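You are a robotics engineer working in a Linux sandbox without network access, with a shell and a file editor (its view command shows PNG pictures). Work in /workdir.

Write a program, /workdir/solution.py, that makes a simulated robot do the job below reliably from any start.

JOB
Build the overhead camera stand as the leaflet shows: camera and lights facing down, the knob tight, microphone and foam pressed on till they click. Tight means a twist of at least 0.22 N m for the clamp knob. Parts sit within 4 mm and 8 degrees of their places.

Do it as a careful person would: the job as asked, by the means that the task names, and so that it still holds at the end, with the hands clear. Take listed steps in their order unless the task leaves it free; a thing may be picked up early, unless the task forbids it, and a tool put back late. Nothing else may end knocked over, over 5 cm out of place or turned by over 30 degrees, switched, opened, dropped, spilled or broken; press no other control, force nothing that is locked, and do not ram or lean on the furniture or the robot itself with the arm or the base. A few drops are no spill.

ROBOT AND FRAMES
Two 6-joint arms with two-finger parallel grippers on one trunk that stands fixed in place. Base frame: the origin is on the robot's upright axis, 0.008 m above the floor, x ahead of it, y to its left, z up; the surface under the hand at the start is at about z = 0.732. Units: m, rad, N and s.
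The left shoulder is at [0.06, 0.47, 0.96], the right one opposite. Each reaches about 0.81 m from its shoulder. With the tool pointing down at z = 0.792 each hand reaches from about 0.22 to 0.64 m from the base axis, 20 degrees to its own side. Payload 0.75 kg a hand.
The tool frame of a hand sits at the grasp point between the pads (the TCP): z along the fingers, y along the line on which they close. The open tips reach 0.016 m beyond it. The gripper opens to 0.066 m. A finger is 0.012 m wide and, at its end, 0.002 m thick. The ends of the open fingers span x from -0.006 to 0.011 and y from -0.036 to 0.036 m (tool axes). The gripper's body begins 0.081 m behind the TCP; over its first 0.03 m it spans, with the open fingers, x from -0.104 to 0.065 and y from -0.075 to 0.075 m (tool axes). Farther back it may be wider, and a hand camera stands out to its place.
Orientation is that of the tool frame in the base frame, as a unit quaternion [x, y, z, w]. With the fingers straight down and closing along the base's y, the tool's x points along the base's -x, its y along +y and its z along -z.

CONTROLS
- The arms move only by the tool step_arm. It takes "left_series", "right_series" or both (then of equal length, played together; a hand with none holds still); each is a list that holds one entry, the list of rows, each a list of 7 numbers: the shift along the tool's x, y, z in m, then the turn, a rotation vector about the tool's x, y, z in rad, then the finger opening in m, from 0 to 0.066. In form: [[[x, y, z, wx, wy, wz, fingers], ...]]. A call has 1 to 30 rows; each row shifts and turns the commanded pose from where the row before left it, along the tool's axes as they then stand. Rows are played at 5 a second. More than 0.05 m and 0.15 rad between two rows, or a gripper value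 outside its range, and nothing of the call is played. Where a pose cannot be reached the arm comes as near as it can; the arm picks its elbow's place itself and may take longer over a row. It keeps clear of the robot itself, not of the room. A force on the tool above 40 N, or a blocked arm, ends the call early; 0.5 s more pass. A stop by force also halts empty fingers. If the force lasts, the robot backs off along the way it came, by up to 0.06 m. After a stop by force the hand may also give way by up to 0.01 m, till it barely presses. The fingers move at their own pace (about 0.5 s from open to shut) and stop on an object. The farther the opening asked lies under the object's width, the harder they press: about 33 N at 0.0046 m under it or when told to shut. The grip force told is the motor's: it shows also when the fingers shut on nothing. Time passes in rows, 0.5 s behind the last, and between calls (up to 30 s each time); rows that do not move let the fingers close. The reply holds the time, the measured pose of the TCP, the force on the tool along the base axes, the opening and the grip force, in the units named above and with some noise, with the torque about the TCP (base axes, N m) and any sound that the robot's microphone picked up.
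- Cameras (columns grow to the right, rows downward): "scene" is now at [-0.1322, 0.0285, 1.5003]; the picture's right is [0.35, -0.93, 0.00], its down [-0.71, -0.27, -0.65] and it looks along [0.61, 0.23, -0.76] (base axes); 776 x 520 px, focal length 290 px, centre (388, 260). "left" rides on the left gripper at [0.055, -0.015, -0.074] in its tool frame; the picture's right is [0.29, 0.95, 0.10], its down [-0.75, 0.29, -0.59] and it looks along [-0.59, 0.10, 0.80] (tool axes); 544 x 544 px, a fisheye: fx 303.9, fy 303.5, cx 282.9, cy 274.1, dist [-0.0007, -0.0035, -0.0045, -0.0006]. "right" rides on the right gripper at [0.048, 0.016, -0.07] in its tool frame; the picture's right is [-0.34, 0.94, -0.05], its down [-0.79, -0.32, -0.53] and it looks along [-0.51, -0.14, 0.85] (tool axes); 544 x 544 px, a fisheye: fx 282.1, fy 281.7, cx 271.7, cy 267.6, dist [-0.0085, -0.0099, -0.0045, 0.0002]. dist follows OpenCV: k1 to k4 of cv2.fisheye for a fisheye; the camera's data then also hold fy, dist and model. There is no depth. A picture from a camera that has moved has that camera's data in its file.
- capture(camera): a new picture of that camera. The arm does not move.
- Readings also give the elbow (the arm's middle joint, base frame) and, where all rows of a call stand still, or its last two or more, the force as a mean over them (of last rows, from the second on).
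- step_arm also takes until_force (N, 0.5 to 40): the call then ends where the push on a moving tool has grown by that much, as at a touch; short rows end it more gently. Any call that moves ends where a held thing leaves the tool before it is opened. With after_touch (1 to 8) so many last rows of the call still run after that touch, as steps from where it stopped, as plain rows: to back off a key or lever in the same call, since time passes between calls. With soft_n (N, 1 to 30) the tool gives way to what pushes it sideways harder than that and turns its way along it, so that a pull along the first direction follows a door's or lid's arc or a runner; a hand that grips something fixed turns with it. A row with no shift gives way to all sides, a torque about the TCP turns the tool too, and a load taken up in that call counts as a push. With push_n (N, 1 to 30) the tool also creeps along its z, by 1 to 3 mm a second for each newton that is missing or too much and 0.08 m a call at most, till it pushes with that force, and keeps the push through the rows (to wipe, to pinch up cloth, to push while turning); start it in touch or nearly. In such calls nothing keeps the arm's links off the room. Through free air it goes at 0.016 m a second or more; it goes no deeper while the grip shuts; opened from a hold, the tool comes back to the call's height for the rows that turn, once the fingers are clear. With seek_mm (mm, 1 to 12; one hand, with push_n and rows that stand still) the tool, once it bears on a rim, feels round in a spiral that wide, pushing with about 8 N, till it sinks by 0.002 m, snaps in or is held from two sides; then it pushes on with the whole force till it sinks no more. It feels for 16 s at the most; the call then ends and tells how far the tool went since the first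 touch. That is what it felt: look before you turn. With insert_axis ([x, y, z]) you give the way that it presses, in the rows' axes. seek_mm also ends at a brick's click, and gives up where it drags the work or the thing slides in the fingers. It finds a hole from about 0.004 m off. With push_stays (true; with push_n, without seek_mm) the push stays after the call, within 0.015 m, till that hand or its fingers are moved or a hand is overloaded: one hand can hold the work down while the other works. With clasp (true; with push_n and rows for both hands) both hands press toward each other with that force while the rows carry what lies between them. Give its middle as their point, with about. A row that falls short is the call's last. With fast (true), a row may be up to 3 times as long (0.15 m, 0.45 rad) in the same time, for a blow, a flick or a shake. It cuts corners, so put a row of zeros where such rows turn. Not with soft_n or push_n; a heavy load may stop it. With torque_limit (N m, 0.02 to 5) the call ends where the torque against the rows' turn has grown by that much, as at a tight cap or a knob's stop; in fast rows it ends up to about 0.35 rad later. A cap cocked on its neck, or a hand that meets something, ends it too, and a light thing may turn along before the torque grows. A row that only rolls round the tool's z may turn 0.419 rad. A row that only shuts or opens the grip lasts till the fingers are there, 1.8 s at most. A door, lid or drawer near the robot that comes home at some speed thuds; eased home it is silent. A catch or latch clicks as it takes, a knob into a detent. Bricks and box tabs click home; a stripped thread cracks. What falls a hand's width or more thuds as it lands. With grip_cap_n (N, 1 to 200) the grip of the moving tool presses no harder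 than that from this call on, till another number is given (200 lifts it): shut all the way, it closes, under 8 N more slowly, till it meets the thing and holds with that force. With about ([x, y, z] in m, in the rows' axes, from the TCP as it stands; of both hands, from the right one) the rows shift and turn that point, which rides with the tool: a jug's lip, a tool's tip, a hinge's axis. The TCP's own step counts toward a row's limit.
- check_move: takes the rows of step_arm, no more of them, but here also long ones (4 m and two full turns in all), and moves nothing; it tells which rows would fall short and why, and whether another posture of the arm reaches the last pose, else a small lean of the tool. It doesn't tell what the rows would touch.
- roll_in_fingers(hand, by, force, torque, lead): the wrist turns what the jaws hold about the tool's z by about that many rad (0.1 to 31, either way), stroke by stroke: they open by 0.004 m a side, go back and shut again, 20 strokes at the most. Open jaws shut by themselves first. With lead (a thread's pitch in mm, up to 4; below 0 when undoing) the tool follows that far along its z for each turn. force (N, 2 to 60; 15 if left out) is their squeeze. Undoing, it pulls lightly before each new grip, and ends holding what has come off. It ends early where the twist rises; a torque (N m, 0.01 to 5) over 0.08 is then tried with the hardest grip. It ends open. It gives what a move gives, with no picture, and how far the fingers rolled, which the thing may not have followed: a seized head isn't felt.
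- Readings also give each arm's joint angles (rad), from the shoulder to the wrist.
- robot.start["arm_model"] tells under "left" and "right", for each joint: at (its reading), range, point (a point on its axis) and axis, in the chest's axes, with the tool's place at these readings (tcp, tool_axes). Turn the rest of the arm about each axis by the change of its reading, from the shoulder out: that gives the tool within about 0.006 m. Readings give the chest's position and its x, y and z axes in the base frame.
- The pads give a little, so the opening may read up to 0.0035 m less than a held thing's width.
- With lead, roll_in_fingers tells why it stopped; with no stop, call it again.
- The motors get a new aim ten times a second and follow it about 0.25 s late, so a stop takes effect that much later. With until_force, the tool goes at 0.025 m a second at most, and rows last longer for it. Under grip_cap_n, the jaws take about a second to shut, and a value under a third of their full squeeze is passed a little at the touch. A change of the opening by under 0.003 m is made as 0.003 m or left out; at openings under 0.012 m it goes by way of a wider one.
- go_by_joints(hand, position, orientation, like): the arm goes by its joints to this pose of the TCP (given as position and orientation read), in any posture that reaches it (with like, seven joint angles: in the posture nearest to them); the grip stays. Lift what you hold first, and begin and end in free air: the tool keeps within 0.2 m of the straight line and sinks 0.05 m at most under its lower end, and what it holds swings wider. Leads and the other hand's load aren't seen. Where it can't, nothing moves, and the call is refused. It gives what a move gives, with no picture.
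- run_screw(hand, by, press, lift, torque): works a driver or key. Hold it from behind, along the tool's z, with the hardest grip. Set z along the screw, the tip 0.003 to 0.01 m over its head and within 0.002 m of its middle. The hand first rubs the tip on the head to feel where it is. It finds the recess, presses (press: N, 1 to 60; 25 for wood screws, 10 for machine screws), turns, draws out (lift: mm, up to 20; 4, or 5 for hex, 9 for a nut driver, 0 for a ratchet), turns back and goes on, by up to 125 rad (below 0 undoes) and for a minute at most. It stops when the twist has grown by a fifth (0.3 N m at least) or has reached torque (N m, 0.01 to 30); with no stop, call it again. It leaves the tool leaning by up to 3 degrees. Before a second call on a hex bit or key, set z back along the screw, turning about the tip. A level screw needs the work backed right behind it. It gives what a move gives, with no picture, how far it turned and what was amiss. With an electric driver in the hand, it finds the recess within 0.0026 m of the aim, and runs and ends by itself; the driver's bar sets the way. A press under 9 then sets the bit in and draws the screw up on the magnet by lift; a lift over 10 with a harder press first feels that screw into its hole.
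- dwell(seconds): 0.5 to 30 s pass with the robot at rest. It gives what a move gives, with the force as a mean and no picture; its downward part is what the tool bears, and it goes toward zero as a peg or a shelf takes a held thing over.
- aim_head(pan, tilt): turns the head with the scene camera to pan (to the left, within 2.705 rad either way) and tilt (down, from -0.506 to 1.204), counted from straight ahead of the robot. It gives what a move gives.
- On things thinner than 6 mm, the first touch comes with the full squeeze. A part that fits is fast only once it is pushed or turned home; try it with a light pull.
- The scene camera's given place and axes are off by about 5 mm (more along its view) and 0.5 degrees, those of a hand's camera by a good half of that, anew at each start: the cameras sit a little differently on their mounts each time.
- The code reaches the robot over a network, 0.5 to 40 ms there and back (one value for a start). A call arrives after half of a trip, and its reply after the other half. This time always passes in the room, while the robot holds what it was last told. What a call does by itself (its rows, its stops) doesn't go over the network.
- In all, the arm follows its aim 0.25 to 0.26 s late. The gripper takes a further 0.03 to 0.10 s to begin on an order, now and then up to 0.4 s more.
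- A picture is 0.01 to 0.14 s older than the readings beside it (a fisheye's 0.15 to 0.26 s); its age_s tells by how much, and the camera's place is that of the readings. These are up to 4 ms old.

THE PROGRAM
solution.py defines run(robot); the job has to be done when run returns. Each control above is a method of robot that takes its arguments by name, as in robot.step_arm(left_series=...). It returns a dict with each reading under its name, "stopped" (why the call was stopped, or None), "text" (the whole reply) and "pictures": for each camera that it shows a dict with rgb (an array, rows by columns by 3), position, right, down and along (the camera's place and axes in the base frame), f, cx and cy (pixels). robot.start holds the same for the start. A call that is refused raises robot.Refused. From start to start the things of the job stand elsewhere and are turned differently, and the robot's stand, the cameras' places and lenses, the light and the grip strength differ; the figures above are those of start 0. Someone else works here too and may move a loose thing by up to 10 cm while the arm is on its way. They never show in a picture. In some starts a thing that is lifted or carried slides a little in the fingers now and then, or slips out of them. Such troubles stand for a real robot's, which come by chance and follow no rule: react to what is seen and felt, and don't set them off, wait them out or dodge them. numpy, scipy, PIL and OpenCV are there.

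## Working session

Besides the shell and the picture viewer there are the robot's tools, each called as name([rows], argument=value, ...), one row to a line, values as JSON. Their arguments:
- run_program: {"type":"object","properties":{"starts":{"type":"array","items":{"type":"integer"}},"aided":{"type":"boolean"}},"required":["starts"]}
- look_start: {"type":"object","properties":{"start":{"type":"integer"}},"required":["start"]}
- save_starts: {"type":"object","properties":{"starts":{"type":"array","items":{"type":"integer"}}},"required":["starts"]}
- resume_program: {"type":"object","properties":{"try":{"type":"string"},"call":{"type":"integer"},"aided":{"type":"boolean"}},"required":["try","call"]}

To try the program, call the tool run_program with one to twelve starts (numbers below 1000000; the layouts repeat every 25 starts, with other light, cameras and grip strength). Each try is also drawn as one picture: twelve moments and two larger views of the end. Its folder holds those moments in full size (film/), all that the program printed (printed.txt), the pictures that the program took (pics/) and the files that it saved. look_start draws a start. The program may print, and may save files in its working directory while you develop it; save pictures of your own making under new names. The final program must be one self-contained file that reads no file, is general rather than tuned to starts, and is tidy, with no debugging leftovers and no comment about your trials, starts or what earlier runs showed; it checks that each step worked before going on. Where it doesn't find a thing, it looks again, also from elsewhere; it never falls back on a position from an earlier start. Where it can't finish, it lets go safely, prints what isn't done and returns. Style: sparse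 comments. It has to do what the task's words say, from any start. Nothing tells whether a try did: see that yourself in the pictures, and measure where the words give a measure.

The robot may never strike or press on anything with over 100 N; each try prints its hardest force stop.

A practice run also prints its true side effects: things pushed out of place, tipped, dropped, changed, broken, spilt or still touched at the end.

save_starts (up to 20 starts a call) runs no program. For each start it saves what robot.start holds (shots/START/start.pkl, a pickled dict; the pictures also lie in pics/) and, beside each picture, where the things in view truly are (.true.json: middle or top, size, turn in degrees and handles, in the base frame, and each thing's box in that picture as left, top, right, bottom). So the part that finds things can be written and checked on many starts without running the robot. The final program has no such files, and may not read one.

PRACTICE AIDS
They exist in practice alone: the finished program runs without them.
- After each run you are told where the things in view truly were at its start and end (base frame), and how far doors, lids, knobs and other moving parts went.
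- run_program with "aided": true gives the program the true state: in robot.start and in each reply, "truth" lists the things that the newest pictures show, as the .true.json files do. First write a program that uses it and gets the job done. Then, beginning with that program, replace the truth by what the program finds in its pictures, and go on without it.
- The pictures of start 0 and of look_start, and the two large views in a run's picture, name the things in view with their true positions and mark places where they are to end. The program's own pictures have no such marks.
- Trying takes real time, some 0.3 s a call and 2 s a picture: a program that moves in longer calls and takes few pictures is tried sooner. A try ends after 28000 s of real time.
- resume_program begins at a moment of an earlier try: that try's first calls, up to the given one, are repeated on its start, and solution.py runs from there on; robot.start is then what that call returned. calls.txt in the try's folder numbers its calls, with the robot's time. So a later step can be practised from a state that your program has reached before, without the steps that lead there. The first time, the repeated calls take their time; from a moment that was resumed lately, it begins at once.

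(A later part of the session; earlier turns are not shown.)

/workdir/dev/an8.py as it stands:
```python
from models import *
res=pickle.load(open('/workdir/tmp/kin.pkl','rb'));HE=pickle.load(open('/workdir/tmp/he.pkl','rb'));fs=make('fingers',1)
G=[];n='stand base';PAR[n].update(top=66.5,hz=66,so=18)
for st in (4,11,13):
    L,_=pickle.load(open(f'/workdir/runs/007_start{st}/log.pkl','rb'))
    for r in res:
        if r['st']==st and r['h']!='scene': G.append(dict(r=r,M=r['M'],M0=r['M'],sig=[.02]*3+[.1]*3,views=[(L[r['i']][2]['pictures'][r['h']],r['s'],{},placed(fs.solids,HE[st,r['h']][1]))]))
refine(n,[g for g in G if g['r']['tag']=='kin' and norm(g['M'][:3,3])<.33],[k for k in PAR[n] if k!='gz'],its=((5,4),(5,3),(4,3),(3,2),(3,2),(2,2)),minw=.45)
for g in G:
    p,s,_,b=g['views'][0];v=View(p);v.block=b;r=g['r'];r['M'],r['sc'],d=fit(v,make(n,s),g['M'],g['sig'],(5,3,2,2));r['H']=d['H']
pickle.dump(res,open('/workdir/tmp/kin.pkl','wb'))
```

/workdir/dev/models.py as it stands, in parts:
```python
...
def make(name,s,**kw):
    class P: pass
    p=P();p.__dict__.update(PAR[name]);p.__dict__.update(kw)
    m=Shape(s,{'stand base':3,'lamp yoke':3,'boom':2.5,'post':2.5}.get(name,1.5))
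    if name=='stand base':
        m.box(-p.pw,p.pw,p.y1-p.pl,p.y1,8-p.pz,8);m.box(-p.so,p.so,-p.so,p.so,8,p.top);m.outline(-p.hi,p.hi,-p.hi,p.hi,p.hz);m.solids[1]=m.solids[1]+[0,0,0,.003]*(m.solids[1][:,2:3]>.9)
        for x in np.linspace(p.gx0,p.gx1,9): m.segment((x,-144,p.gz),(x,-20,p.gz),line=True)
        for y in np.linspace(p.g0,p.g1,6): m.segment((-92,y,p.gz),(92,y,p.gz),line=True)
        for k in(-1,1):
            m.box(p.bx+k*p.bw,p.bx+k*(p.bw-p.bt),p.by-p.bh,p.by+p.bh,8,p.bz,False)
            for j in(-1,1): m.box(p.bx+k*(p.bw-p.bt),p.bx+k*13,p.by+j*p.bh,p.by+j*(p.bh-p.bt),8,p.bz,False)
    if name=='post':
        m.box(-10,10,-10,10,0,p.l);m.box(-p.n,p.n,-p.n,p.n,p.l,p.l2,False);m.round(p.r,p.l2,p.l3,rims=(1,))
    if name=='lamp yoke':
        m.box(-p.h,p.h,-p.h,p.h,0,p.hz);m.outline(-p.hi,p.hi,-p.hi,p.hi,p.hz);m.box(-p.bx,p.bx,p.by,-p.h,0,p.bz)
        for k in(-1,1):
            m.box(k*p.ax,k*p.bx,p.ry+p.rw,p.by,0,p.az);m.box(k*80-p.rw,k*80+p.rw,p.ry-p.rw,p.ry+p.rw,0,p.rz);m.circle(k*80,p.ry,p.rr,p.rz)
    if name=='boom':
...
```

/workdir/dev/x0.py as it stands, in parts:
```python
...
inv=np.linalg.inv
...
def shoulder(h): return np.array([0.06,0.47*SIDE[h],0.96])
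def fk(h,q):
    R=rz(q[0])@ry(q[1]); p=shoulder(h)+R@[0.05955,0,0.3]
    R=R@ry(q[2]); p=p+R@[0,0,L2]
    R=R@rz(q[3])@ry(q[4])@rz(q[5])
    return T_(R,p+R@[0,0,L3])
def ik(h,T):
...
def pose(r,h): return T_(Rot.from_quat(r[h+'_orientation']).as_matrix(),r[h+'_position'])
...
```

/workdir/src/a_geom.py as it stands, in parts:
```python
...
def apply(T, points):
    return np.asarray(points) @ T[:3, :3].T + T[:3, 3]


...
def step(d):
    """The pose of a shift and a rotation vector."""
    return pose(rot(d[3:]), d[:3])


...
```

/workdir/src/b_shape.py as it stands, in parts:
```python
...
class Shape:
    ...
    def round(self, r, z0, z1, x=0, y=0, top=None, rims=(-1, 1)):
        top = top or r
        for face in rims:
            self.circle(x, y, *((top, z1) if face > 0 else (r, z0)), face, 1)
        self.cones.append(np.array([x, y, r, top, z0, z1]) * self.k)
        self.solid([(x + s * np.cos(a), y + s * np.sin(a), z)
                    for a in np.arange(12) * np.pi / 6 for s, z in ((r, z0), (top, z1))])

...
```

View /workdir/tmp/a.png

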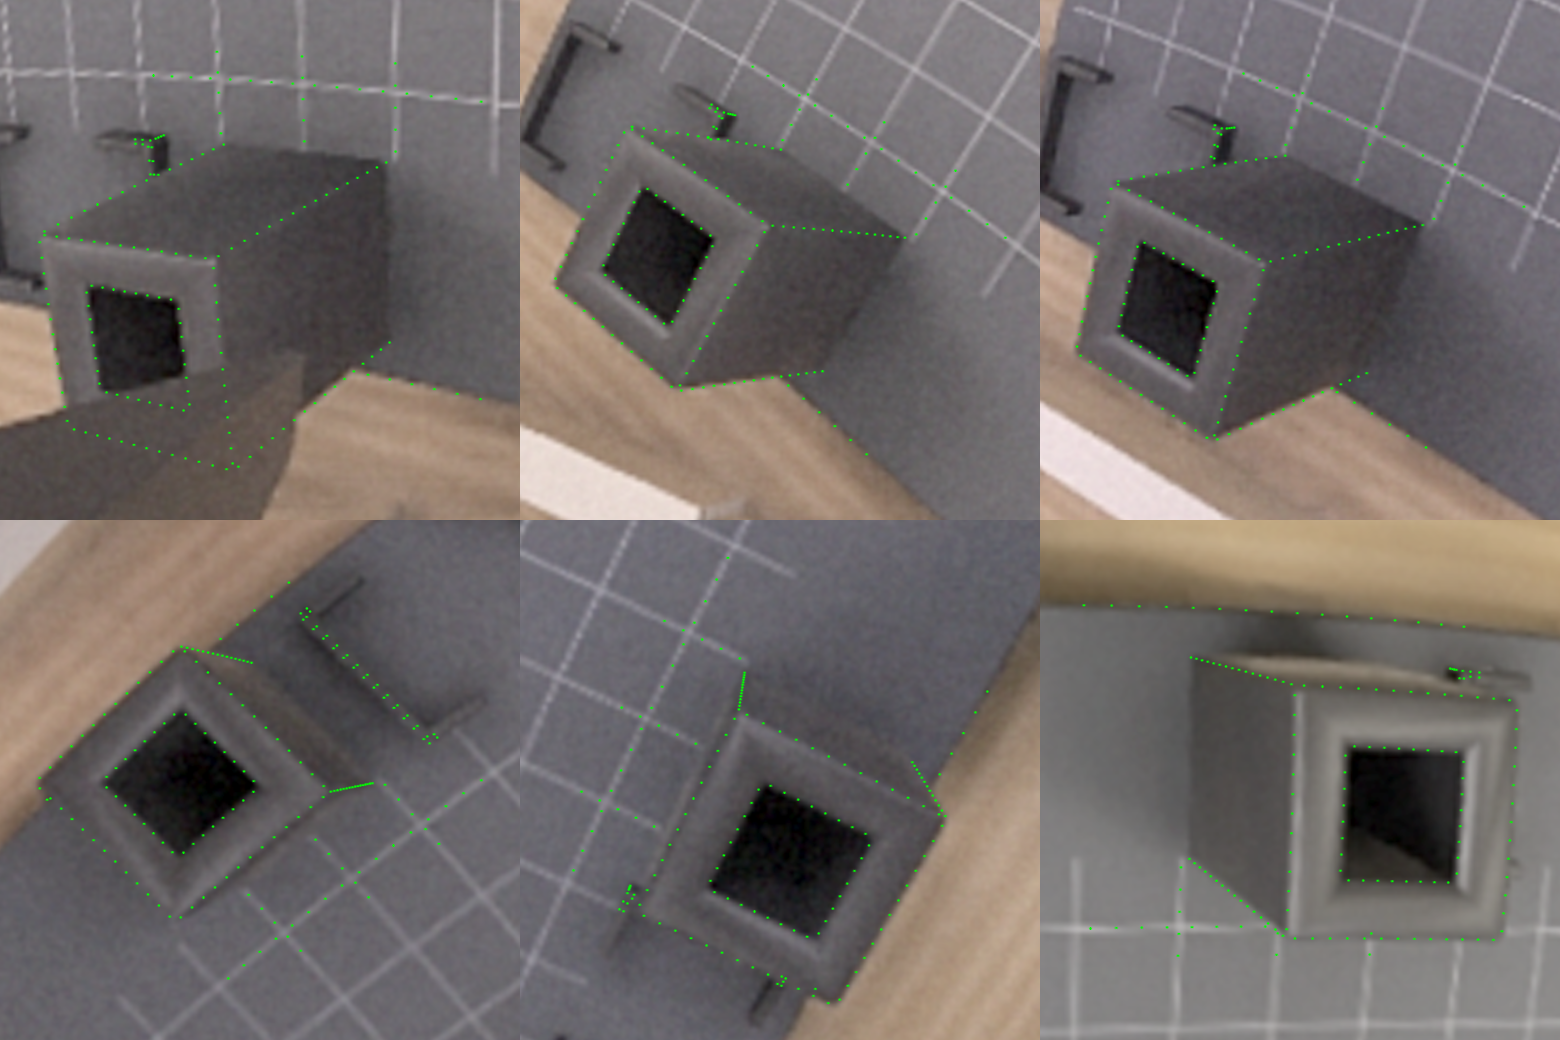

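```bash
cd /workdir/dev; python3 - <<'E'
s=open('models.py').read()
s=s.replace("8-p.pz,8);m.box(-p.so,p.so,-p.so,p.so,8,p.top)","12-p.pz,12);m.box(-p.so,p.so,-p.so,p.so,12,p.top)").replace(",8,p.bz,False)",",12,p.bz,False)")
open('models.py','w').write(s)
s=open('an8.py').read()
s=s.replace("update(top=66.5,hz=66,so=18)","update(top=67.2,hz=66,so=18.6,y1=28,hi=10.1,g0=-32,g1=-132,gx0=-80,gx1=80,gz=12,bx=62,bw=28.5,bh=19.5,bt=2.5,bz=18,pw=100,pl=180,pz=11)").replace("if k!='gz'","if k not in('gz','gx0','gx1')").replace("M=r['M'],M0=r['M']","M=pose(r['M'][:3,:3],apply(r['M'],[0,0,.008])/1.05)@pose(p=[0,0,-.012]),M0=r['M']")
open('an8.py','w').write(s)
E
python3 an8.py; python3 an7.py | sed -n 'n;p'
cat > an9.py <<'E'
from models import *
import x0
from scipy.optimize import least_squares
res=pickle.load(open('/workdir/tmp/kin.pkl','rb'));HE=pickle.load(open('/workdir/tmp/he.pkl','rb'))
def frames(h,q):
    F=[pose(rot(Z*q[0]),x0.shoulder(h))];F.append(F[-1]@pose(rot(Y*q[1])));F.append(F[-1]@pose(rot(Y*q[2]),[.05955,0,.3]))
    F.append(F[-1]@pose(rot(Z*q[3]),[0,0,.3]));F.append(F[-1]@pose(rot(Y*q[4])));F.append(F[-1]@pose(rot(Z*q[5])));return F
AX=[2,1,1,2,1,2]
def grav(h,q):
    F=frames(h,q);ms=[(1,.8,[.02,0,.22]),(2,.35,[0,0,.1]),(3,.42,[0,0,-.05]),(4,.12,[0,0,.05]),(5,.65,[-.01,0,.1])]
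    return np.array([sum(np.cross(apply(F[k],c)-F[j][:3,3],[0,0,-9.81*m])@F[j][:3,AX[j]] for k,m,c in ms if k>=j) for j in range(6)])
if __name__=='__main__':
  for name in sys.argv[1:]:
    print(name)
    for st in (4,11,13):
      for h in('left','right'):
        rs=[r for r in res if r['st']==st and r['h']==h and r['tag']=='kin' and r['sc']>.68]
        Q=[x0.ik(h,r['camT']@HE[st,h][0]) for r in rs];G=[grav(h,q) for q in Q]
        def err(x):
            out=[]
            for r,q,g in zip(rs,Q,G):
                dq=x[:6]+x[18:24]*g*('g' in name)+x[24:30]*(q-np.mean(Q,0))*('k' in name)+(x[30:36]*np.sin(q)+x[36:42]*np.cos(q))*('s' in name)+(x[42:48]*np.sin(2*q)+x[48:54]*np.cos(2*q))*('2' in name)+x[54:60]*np.tanh(g/.05)*('b' in name)
                T=x0.fk(h,q+dq)@step(x[6:12])
                M=r['M'].copy();M[:3,3]*=1+x[60]
                out.append(gap(r['B']@step(x[12:18])@inv(M)@HE[st,h][1],T))
            return np.array(out)
        sg=np.r_[[.05]*6,[.003]*3,[.02]*3,[.003]*3,.002,.002,.006,[.02]*42,.003]
        o=least_squares(lambda x:np.r_[(err(x)/([.0005]*3+[.002]*3)).ravel(),x/sg],np.zeros(61),max_nfev=3,method='lm')
        e=err(o.x);print(st,h,len(rs),(e.std(0)*1000).round(2),'off',(o.x[:6]*1000).round(0),'tool',(o.x[6:12]*1000).round(1),'B',(o.x[12:18]*1000).round(1),'g',(o.x[18:24]*1000).round(1),'k',(o.x[24:30]*1000).round(0) if 'k' in name else '','b',(o.x[54:60]*1000).round(1) if 'b' in name else '')
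E
time python3 an9.py o g gb gk gbs2
```

```text
stand base score 0.82 y1=27.53(0.10) so=18.59(0.03) hi=10.00(0.05) top=67.22(0.09) g0=-31.98(0.06) bx=62.04(0.05) by=-0.04(0.08) bw=28.12(0.06) bh=19.52(0.05) bt=1.02(0.07) bz=17.51(0.09) pw=99.62(0.04) pl=179.22(0.11) pz=9.19(0.16) g1=-131.84(0.08) hz=66.13(0.10)
4 left 0.792 0.238 [-2.693 -3.677  0.832 -3.57  -0.109] [0.541 0.624 0.389 0.827 0.243]
4 right 0.734 0.253 [-0.041 -0.124  1.222 -0.553 -0.302] [0.56  0.638 0.628 1.028 0.272]
11 left 0.803 0.224 [-1.917 -2.433  1.465 -2.687 -0.303] [0.542 0.605 0.559 0.884 0.211]
11 right 0.718 0.256 [-1.165 -1.506  1.332 -2.848 -0.294] [0.536 0.62  0.532 0.909 0.252]
13 left 0.783 0.233 [-3.129 -4.081  1.754 -3.575 -0.264] [0.5   0.569 0.484 0.81  0.215]
13 right 0.722 0.257 [-0.108 -0.219  0.919 -3.016 -1.043] [0.544 0.615 0.704 0.869 0.238]
o
4 left 30 [0.59 0.6  0.57 2.44 2.86 1.88] off [ 21.   2.   1. -51.  26. -26.] tool [-0.4 -0.1  0.5 -0.9 -1.7 -4.1] B [ 0.5 -1.7 -3.7 -2.9  1.2  3.4] g [0. 0. 0. 0. 0. 0.] k  b 
4 right 26 [0.46 0.29 0.41 1.2  1.96 0.71] off [-13.  -1.  -2.  38.  26.  -8.] tool [ 0.2  0.1 -0.6  1.7 -5.8 -1.2] B [-0.9 -3.  -0.5  2.5 -4.1 -7.4] g [0. 0. 0. 0. 0. 0.] k  b 
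11 left 30 [0.56 0.58 0.49 2.71 2.59 1.03] off [ -9.   4.   3.  37.  -2. -11.] tool [-0.3 -0.1  0.2 -2.  -2.4 -1.7] B [-0.8  1.6 -2.9 -5.8 -2.7 -4.1] g [0. 0. 0. 0. 0. 0.] k  b 
11 right 26 [0.34 0.36 0.56 1.73 2.33 1.02] off [ 5.  3. -3. -7. 34. 14.] tool [ 0.3  0.  -0.2  1.4 -1.5  2.3] B [ 0.2 -4.5 -0.9  2.3 -2.2 -8.7] g [0. 0. 0. 0. 0. 0.] k  b 
13 left 29 [0.58 0.46 0.56 2.12 2.58 1.08] off [ 11.   8.  -3. -25.  13.   8.] tool [-0.  -0.2 -0.  -0.7 -1.4  1.3] B [ 1.6  0.2 -3.1 -7.  -2.4  2.3] g [0. 0. 0. 0. 0. 0.] k  b 
13 right 24 [0.48 0.35 0.37 1.85 2.26 1.51] off [-14.   7.   0.  54. -24. -17.] tool [ 0.2  0.2 -0.7 -1.2 -4.  -2.8] B [-3.9  2.5 -3.6 -7.5 -1.1  0.4] g [0. 0. 0. 0. 0. 0.] k  b 
g
4 left 30 [0.55 0.61 0.54 2.39 2.96 1.82] off [ 21.   2.   5. -51.  25. -26.] tool [-0.3 -0.2  0.3 -0.8 -1.4 -4.1] B [ 0.9 -1.3 -2.9 -2.2  0.3  3.4] g [ 0.  -0.  -1.5 -6.1  2.8 -5.4] k  b 
4 right 26 [0.46 0.3  0.4  1.13 1.94 0.71] off [-13.  -2.  -1.  38.  27.  -8.] tool [ 0.2  0.1 -0.8  1.6 -5.7 -1.2] B [-0.8 -3.1  0.1  2.7 -3.7 -7.5] g [ 0.   0.1 -0.2 -1.6 -3.   4.4] k  b 
11 left 30 [0.56 0.62 0.48 2.55 2.55 1.04] off [ -9.   3.   3.  37.  -3. -11.] tool [-0.3 -0.2  0.1 -1.9 -2.2 -1.8] B [-0.6  1.8 -1.8 -4.8 -3.6 -4.1] g [ 0.   0.1 -0.1 -7.1  2.9 -5.5] k  b 
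11 right 26 [0.33 0.34 0.56 1.7  2.31 1.01] off [ 5. -0. -4. -8. 34. 14.] tool [ 0.4 -0.  -0.5  1.2 -1.3  2.3] B [ 0.4 -4.6  0.   2.6 -1.7 -8.8] g [ 0.   0.2  0.5 -2.1 -1.9 -4.4] k  b 
13 left 29 [0.55 0.48 0.53 1.97 2.59 1.04] off [ 11.   9.  -0. -24.  13.   8.] tool [ 0.1 -0.2 -0.3 -0.5 -1.1  1.3] B [ 2.2  0.8 -2.1 -6.2 -3.6  2.3] g [ 0.  -0.1 -1.4 -8.6  2.9 -5.5] k  b 
13 right 24 [0.47 0.35 0.37 1.84 2.25 1.51] off [-14.   5.  -2.  54. -23. -17.] tool [ 0.3  0.1 -1.  -1.4 -3.7 -2.8] B [-3.9  2.5 -2.5 -7.1 -0.2  0.4] g [ 0.   0.   0.7 -4.3 -3.4  3.7] k  b 
gb
4 left 30 [0.55 0.61 0.54 2.39 2.95 1.8 ] off [ 21.   2.   4. -51.  25. -26.] tool [-0.3 -0.2  0.3 -0.8 -1.3 -4.1] B [ 0.9 -1.4 -2.9 -2.3  0.3  3.5] g [ 0.  -0.  -1.4 -2.8  2.   0.1] k  b [ 0.   0.3  0.7 -0.6  0.4 -0.9]
4 right 26 [0.46 0.3  0.4  1.14 1.95 0.71] off [-13.  -2.  -1.  38.  27.  -8.] tool [ 0.2  0.1 -0.8  1.6 -5.7 -1.2] B [-0.8 -3.1  0.2  2.6 -3.7 -7.5] g [ 0.   0.1 -0.2 -3.5 -2.6  0.1] k  b [ 0.  -0.3 -0.1  0.3 -0.8  0.7]
11 left 30 [0.55 0.61 0.48 2.57 2.53 1.03] off [ -9.   3.   3.  37.  -3. -11.] tool [-0.3 -0.2  0.1 -1.9 -2.2 -1.8] B [-0.6  1.8 -1.9 -4.8 -3.7 -4.1] g [ 0.   0.  -0.1 -9.5  0.3 -0.6] k  b [ 0.   0.4  0.4  0.4  1.3 -1. ]
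11 right 26 [0.34 0.35 0.56 1.69 2.29 1.  ] off [ 5. -0. -4. -8. 34. 14.] tool [ 0.3 -0.  -0.5  1.2 -1.3  2.3] B [ 0.4 -4.6 -0.   2.6 -1.8 -8.7] g [ 0.   0.2  0.7 -1.2 -0.5  0.1] k  b [ 0.  -0.1 -0.6 -0.2 -0.4 -0.7]
13 left 29 [0.55 0.49 0.53 1.97 2.59 1.03] off [ 11.   7.   0. -24.  13.   8.] tool [ 0.1 -0.2 -0.3 -0.5 -1.1  1.3] B [ 2.2  0.8 -2.1 -6.2 -3.6  2.3] g [ 0.  -0.1 -1.4 -8.9  2.7 -0.2] k  b [ 0.   1.2  0.   0.   0.  -0.9]
13 right 24 [0.47 0.35 0.37 1.84 2.25 1.5 ] off [-14.   5.  -2.  54. -23. -17.] tool [ 0.3  0.1 -1.  -1.4 -3.7 -2.7] B [-3.9  2.5 -2.4 -7.1 -0.2  0.4] g [ 0.   0.   0.7 -4.1 -3.7  0.2] k  b [ 0.   0.7 -0.3 -0.   0.1  0.8]
gk
4 left 30 [0.52 0.61 0.53 2.27 2.81 2.09] off [ 21.  14.   5. -51.  24. -25.] tool [-0.5 -0.1 -0.2 -0.9 -1.2 -4. ] B [ 0.2 -1.9 -1.7 -2.3  0.1  3.3] g [ 0.  -1.9 -0.9 -3.2 -0.7  1.3] k [-4.  4. -6.  2. -4. -0.] b 
4 right 26 [0.47 0.29 0.4  1.13 1.92 0.72] off [-13.  -1.   1.  39.  26.  -8.] tool [ 0.2  0.1 -0.9  1.6 -5.8 -1.2] B [-0.8 -3.1  0.3  2.7 -3.5 -7.4] g [ 0.  -0.1 -0.5  2.5 -3.7 -4.3] k [-0. -1. -1.  3. -1.  0.] b 
11 left 30 [0.56 0.61 0.48 2.49 2.55 1.09] off [ -9.   8.   6.  37.  -3. -11.] tool [-0.4 -0.1 -0.2 -1.9 -2.  -1.7] B [-1.1  1.3 -1.  -4.9 -3.7 -4.1] g [ 0.  -1.  -0.4 -8.1  2.  -0.2] k [-1.  3. -4. -1. -2. -0.] b 
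11 right 26 [0.34 0.34 0.55 1.68 2.29 0.98] off [ 5.  2. -6. -7. 33. 14.] tool [ 0.3 -0.  -0.6  1.2 -1.4  2.3] B [ 0.2 -4.5  0.   2.6 -1.6 -8.8] g [ 0.   0.   1.  -0.2 -2.6 -8.8] k [-2. -0. -0.  2.  0.  0.] b 
13 left 29 [0.53 0.49 0.51 1.97 2.41 1.36] off [ 11.   8.   1. -25.  12.   9.] tool [-0.1 -0.2 -0.7 -0.7 -1.1  1.4] B [ 2.   0.6 -1.4 -6.2 -3.6  2.2] g [ 0.   0.2 -1.9 -3.2  1.6  2.5] k [-5. -6. -3.  3. -1. -1.] b 
13 right 24 [0.48 0.35 0.37 1.82 2.17 1.45] off [-15.   7.  -2.  55. -23. -17.] tool [ 0.2  0.1 -1.1 -1.4 -3.7 -2.8] B [-3.8  2.4 -2.1 -6.9  0.2  0.4] g [ 0.  -0.4  1.1  1.1 -6.9 -6.1] k [ 0.  1. -1.  4. -2.  0.] b 
gbs2
4 left 30 [0.5  0.58 0.52 2.21 2.83 2.01] off [ 17.  12.   8. -51.  24. -24.] tool [-0.5 -0.1 -0.4 -0.9 -1.3 -3.9] B [ 0.3 -1.8 -1.3 -2.4 -0.1  3.3] g [ 0.  -1.6 -2.2  2.8  2.8 -0.6] k  b [ 0.   1.9  1.2 -1.   0.5  0.9]
4 right 26 [0.46 0.29 0.38 1.12 1.93 0.76] off [-10.  -1.   1.  36.  25.  -8.] tool [ 0.2  0.2 -0.9  1.5 -5.8 -1.2] B [-0.8 -3.1  0.5  2.7 -3.4 -7.5] g [ 0.  -0.1 -0.5 -0.1 -1.8  0.7] k  b [ 0.  -0.1  0.1  0.2 -0.7  0.4]
11 left 30 [0.55 0.59 0.48 2.33 2.46 1.04] off [-12.   0.  17.  33.  -4. -10.] tool [-0.4 -0.1 -0.5 -2.  -2.  -1.6] B [-1.1  1.4 -0.  -4.7 -4.1 -4.2] g [  0.    1.7  -4.4 -13.8   5.8  -0.9] k  b [ 0.   0.   2.7 -0.2  0.8  1.6]
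11 right 26 [0.35 0.34 0.53 1.59 2.25 0.9 ] off [ 5.  0. -5. -7. 33. 15.] tool [ 0.3 -0.  -0.5  1.2 -1.5  2.3] B [ 0.2 -4.5 -0.1  2.7 -1.6 -8.8] g [ 0.   0.3  1.4  0.4 -2.2  0.7] k  b [ 0.   0.  -0.9 -0.   0.3 -0.8]
13 left 29 [0.51 0.49 0.52 1.91 2.34 1.26] off [  7.   4.   3. -26.  12.   9.] tool [-0.1 -0.2 -0.9 -0.8 -1.1  1.5] B [ 2.1  0.8 -0.7 -6.1 -3.8  2.2] g [ 0.   1.6 -3.7 -1.5  4.7 -0.8] k  b [ 0.   0.7  0.4 -0.9  0.5  2.1]
13 right 24 [0.48 0.34 0.35 1.74 2.16 1.36] off [-16.   9.  -5.  52. -19. -17.] tool [ 0.2  0.1 -0.9 -1.3 -3.9 -2.8] B [-3.9  2.6 -2.5 -6.5  0.2  0.5] g [  0.   -1.2   1.6   7.1 -12.6  -0.1] k  b [ 0.   1.4 -0.8 -0.4  1.1 -3.7]
real	0m22.217s
user	0m21.624s
sys	0m0.046s
```

```bash
cd /workdir && ls -la . src dev tmp runs && cat src/a_geom.py src/b_shape.py
```

```text
.:
total 44
drwxr-xr-x  9 agent agent 4096 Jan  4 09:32 .
drwxr-xr-x 22 root  root  4096 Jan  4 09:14 ..
drwxr-xr-x  2 agent agent 4096 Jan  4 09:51 dev
drwxr-xr-x  2 agent agent 4096 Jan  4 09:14 pics
drwxr-xr-x 11 agent agent 4096 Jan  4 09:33 runs
drwxr-xr-x 27 agent agent 4096 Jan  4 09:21 shots
-rw-r--r--  1 agent agent 6195 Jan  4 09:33 solution.py
drwxr-xr-x  2 agent agent 4096 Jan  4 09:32 src
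drwxr-xr-x  3 agent agent 4096 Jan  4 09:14 start0
drwxr-xr-x  2 agent agent 4096 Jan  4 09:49 tmp

dev:
total 80
drwxr-xr-x 2 agent agent 4096 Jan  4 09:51 .
drwxr-xr-x 9 agent agent 4096 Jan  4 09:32 ..
-rw-r--r-- 1 agent agent  940 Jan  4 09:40 an1.py
-rw-r--r-- 1 agent agent 1479 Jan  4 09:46 an2.py
-rw-r--r-- 1 agent agent  852 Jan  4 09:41 an3.py
-rw-r--r-- 1 agent agent 1341 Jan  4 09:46 an4.py
-rw-r--r-- 1 agent agent 2033 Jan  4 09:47 an5.py
-rw-r--r-- 1 agent agent  679 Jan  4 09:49 an6.py
-rw-r--r-- 1 agent agent 1519 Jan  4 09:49 an7.py
-rw-r--r-- 1 agent agent 1037 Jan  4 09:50 an8.py
-rw-r--r-- 1 agent agent 2036 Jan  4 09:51 an9.py
-rw-r--r-- 1 agent agent 1969 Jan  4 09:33 e1.py
-rw-r--r-- 1 agent agent 1885 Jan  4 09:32 fit0.py
-rw-r--r-- 1 agent agent 6979 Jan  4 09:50 models.py
-rw-r--r-- 1 agent agent 1621 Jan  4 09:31 u.py
-rw-r--r-- 1 agent agent 5136 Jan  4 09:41 v0.py
-rw-r--r-- 1 agent agent 4226 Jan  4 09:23 x0.py

runs:
total 44
drwxr-xr-x 11 agent agent 4096 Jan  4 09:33 .
drwxr-xr-x  9 agent agent 4096 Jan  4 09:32 ..
drwxr-xr-x  3 agent agent 4096 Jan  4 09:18 002_start1
drwxr-xr-x  4 agent agent 4096 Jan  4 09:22 004_start0
drwxr-xr-x  4 agent agent 4096 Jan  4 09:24 005_start0
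drwxr-xr-x  4 agent agent 4096 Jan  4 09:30 006_start0
drwxr-xr-x  4 agent agent 4096 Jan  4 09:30 006_start13
drwxr-xr-x  4 agent agent 4096 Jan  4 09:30 006_start8
drwxr-xr-x  4 agent agent 4096 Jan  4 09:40 007_start11
drwxr-xr-x  4 agent agent 4096 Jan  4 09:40 007_start13
drwxr-xr-x  4 agent agent 4096 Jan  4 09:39 007_start4

src:
total 20
drwxr-xr-x 2 agent agent 4096 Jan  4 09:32 .
drwxr-xr-x 9 agent agent 4096 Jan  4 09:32 ..
-rw-r--r-- 1 agent agent 1720 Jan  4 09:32 a_geom.py
-rw-r--r-- 1 agent agent 6077 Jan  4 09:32 b_shape.py

tmp:
total 169596
drwxr-xr-x 2 agent agent     4096 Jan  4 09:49 .
drwxr-xr-x 9 agent agent     4096 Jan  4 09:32 ..
-rw-r--r-- 1 agent agent  1545448 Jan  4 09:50 a.png
-rw-r--r-- 1 agent agent  2823078 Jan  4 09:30 b.png
-rw-r--r-- 1 agent agent  3630517 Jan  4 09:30 c.png
-rw-r--r-- 1 agent agent 78703024 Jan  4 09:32 fit0.pkl
-rw-r--r-- 1 agent agent 78703057 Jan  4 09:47 fit1.pkl
-rw-r--r-- 1 agent agent    16533 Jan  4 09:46 he.pkl
-rw-r--r-- 1 agent agent  1337171 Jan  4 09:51 kin.pkl
-rw-r--r-- 1 agent agent  1337205 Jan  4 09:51 kin2.pkl
-rw-r--r-- 1 agent agent  2710754 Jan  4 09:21 m1.png
-rw-r--r-- 1 agent agent  2824692 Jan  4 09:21 m2.png
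-rw-r--r-- 1 agent agent     2654 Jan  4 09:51 par.pkl
import itertools

import cv2
import numpy as np
from scipy.spatial import ConvexHull
from scipy.spatial.transform import Rotation

MM = 0.001
X, Y, Z = np.eye(3)
norm = np.linalg.norm


# ---------------------------------------------------------------- geometry

def unit(v):
    v = np.asarray(v, float)
    return v / np.maximum(norm(v, axis=-1, keepdims=True), 1e-12)


def rot(vector):
    return cv2.Rodrigues(np.asarray(vector, float))[0]


def rotvec(R):
    return Rotation.from_matrix(R).as_rotvec()


def pose(R=None, p=None):
    T = np.eye(4)
    if R is not None:
        T[:3, :3] = R
    if p is not None:
        T[:3, 3] = p
    return T


def inv(T):
    return pose(T[:3, :3].T, -T[:3, :3].T @ T[:3, 3])


def apply(T, points):
    return np.asarray(points) @ T[:3, :3].T + T[:3, 3]


def moved(T, shift):
    return pose(T[:3, :3], T[:3, 3] + shift)


def step(d):
    """The pose of a shift and a rotation vector."""
    return pose(rot(d[3:]), d[:3])


def gap(A, B):
    """The step from A to B in the axes of A."""
    D = inv(A) @ B
    return np.r_[D[:3, 3], rotvec(D[:3, :3])]


def skew(v):
    return np.array([[0, -v[2], v[1]], [v[2], 0, -v[0]], [-v[1], v[0], 0]])


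def adjoint(T):
    A = np.zeros((6, 6))
    A[:3, :3] = A[3:, 3:] = T[:3, :3]
    A[:3, 3:] = skew(T[:3, 3]) @ T[:3, :3]
    return A


def swing(a, b):
    """The shortest rotation from direction a to direction b."""
    axis = np.cross(a, b)
    return rot(unit(axis) * np.arctan2(norm(axis), np.dot(a, b)))


def angle(a, b):
    return np.arctan2(norm(np.cross(a, b)), np.dot(a, b))


def heading(v):
    return np.arctan2(v[1], v[0])


def wrap(a, period=2 * np.pi):
    return (a + period / 2) % period - period / 2


# ---------------------------------------------------------------- shapes

class Shape:
    """A part as convex solids, sampled edges and coloured spots. Built in mm, kept in m."""

    def __init__(self, scale, pitch=2.0):
        self.k, self.pitch = scale * MM, pitch
        self.edges = np.zeros((0, 14))      # point, tangent, two face normals, is a line, edge number
        self.spots = np.zeros((0, 7))       # point, normal, colour
        self.solids, self.corners, self.cones = [], [], []

    def _edge(self, points, tangents, n1, n2, line=False):
        rows = np.zeros((len(points), 14))
        rows[:, :3], rows[:, 3:6], rows[:, 6:9], rows[:, 9:12] = points * self.k, tangents, n1, n2
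        rows[:, 12:] = line, len(self.edges)
        self.edges = np.vstack([self.edges, rows])

    def segment(self, a, b, n1=Z, n2=Z, line=False):
        a, b = np.array(a, float), np.array(b, float)
        length = norm(b - a)
        n = int(np.ceil(2 * (length / self.pitch) ** 0.7))
        end = min(0.3, 1.5 / length)
        self._edge(a + np.linspace(end, 1 - end, n)[:, None] * (b - a), unit(b - a), n1, n2, line)

    def circle(self, x, y, r, z, face=1, wall=0):
        n = int(np.ceil(4 * (np.pi * r / self.pitch) ** 0.7)) + 4
        a = np.arange(n) * 2 * np.pi / n
        out = np.c_[np.cos(a), np.sin(a), 0 * a]
        self._edge([x, y, z] + r * out, np.cross(Z, out), face * Z, wall * out if wall else face * Z)

    def outline(self, x0, x1, y0, y1, z, face=1):
        ring = [(x0, y0, z), (x1, y0, z), (x1, y1, z), (x0, y1, z)]
        for a, b in zip(ring, np.roll(ring, -1, 0)):
            self.segment(a, b, face * Z, face * Z)

    def solid(self, corners):
        corners = np.array(corners, float) * self.k
        self.corners.append(corners)
        self.solids.append(np.unique(ConvexHull(corners).equations.round(7), axis=0))

    def prism(self, ring, z0, z1, foot=True):
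        ring = np.c_[ring, np.zeros(len(ring))]
        after = np.roll(ring, -1, 0)
        walls = unit(np.cross(after - ring, Z))
        for a, b, wall, before in zip(ring, after, walls, np.roll(walls, 1, 0)):
            self.segment(a + z1 * Z, b + z1 * Z, Z, wall)
            if foot:
                self.segment(a + z0 * Z, b + z0 * Z, -Z, wall)
            self.segment(a + z0 * Z, a + z1 * Z, before, wall)
        self.solid(np.vstack([ring + z0 * Z, ring + z1 * Z]))

    def box(self, x0, x1, y0, y1, z0, z1, foot=True):
        (x0, x1), (y0, y1) = sorted((x0, x1)), sorted((y0, y1))
        self.prism([(x0, y0), (x1, y0), (x1, y1), (x0, y1)], z0, z1, foot)

    def round(self, r, z0, z1, x=0, y=0, top=None, rims=(-1, 1)):
        top = top or r
        for face in rims:
            self.circle(x, y, *((top, z1) if face > 0 else (r, z0)), face, 1)
        self.cones.append(np.array([x, y, r, top, z0, z1]) * self.k)
        self.solid([(x + s * np.cos(a), y + s * np.sin(a), z)
                    for a in np.arange(12) * np.pi / 6 for s, z in ((r, z0), (top, z1))])

    def paint(self, colour, points, normals=Z):
        rows = np.zeros((len(points), 7))
        rows[:, :3], rows[:, 3:6], rows[:, 6] = np.array(points) * self.k, normals, COLOURS.index(colour)
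        self.spots = np.vstack([self.spots, rows])

    def paint_ring(self, colour, r, z, face=1, x=0, y=0, n=10):
        a = (np.arange(n) + 0.5) * 2 * np.pi / n
        out = np.c_[np.cos(a), np.sin(a), 0 * a]
        self.paint(colour, [x, y, z] + r * out, face * Z if face else out)

    def finish(self):
        """Drops the edges that lie inside the part or on a joint between its solids."""
        e, keep = self.edges, np.ones(len(self.edges), bool)
        n1, n2 = e[:, 6:9], e[:, 9:12]
        for probe in (0.6 * n1 - 0.2 * n2, 0.6 * n2 - 0.2 * n1):
            keep &= depth_in(self.solids, e[:, :3] + probe * MM) < 0
        self.edges = e[keep]
        self.points = np.vstack(self.corners)
        self.middle = (self.points.min(0) + self.points.max(0)) / 2
        self.radius = norm(self.points - self.middle, axis=1).max()
        return self

    def seen_from(self, eye):
        """The edge samples that show from a point given in the part's frame."""
        e = self.edges
        ray = unit(eye - e[:, :3])
        f1, f2 = (ray * e[:, 6:9]).sum(1), (ray * e[:, 9:12]).sum(1)
        rows = [e[np.maximum(f1, f2) > 0.12]]
        for i, (x, y, r0, r1, z0, z1) in enumerate(self.cones):
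            d = norm(eye[:2] - [x, y])
            r = r0 + (r1 - r0) * (eye[2] - z0) / (z1 - z0)
            if d < 1.15 * abs(r) or d < 0.3 * abs(eye[2] - z0):
                continue
            u = np.linspace(0.15, 0.85, max(2, int((z1 - z0) / self.k / self.pitch)))[:, None]
            for side in (-1, 1):
                out = rot(Z * (heading(eye - [x, y, 0]) + side * np.arccos(r / d)))[:, 0]
                a, b = [x, y, z0] + r0 * out, [x, y, z1] + r1 * out
                rest = np.r_[unit(b - a), out, out, 0, -2 * i - 1 - (side > 0)]
                rows.append(np.c_[a + u * (b - a), np.tile(rest, (len(u), 1))])
        e = np.vstack(rows)
        return e[~hidden(self.solids, eye, e[:, :3], -0.25 * MM)]


def stack(solids):
    return np.vstack(solids), np.cumsum([0] + [len(s) for s in solids[:-1]])


def placed(solids, T):
    back = inv(T)
    return [s @ back for s in solids]


def depth_in(solids, points):
    """How deep each point lies in the nearest solid; negative outside."""
    planes, starts = stack(solids)
    return -np.maximum.reduceat(points @ planes[:, :3].T + planes[:, 3], starts, 1).min(1)


def hidden(solids, eye, points, margin):
    if not solids or not len(points):
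        return np.zeros(len(points), bool)
    planes, starts = stack(solids)
    slope = ((points - eye) @ planes[:, :3].T).astype(np.float32) + 1e-12
    t = (margin - planes[:, :3] @ eye - planes[:, 3]).astype(np.float32) / slope
    enter = np.maximum.reduceat(np.where(slope < 0, t, 0), starts, 1)
    leave = np.minimum.reduceat(np.where(slope > 0, t, 1), starts, 1)
    return (np.maximum(enter, 0) < np.minimum(leave, 1)).any(1)
```

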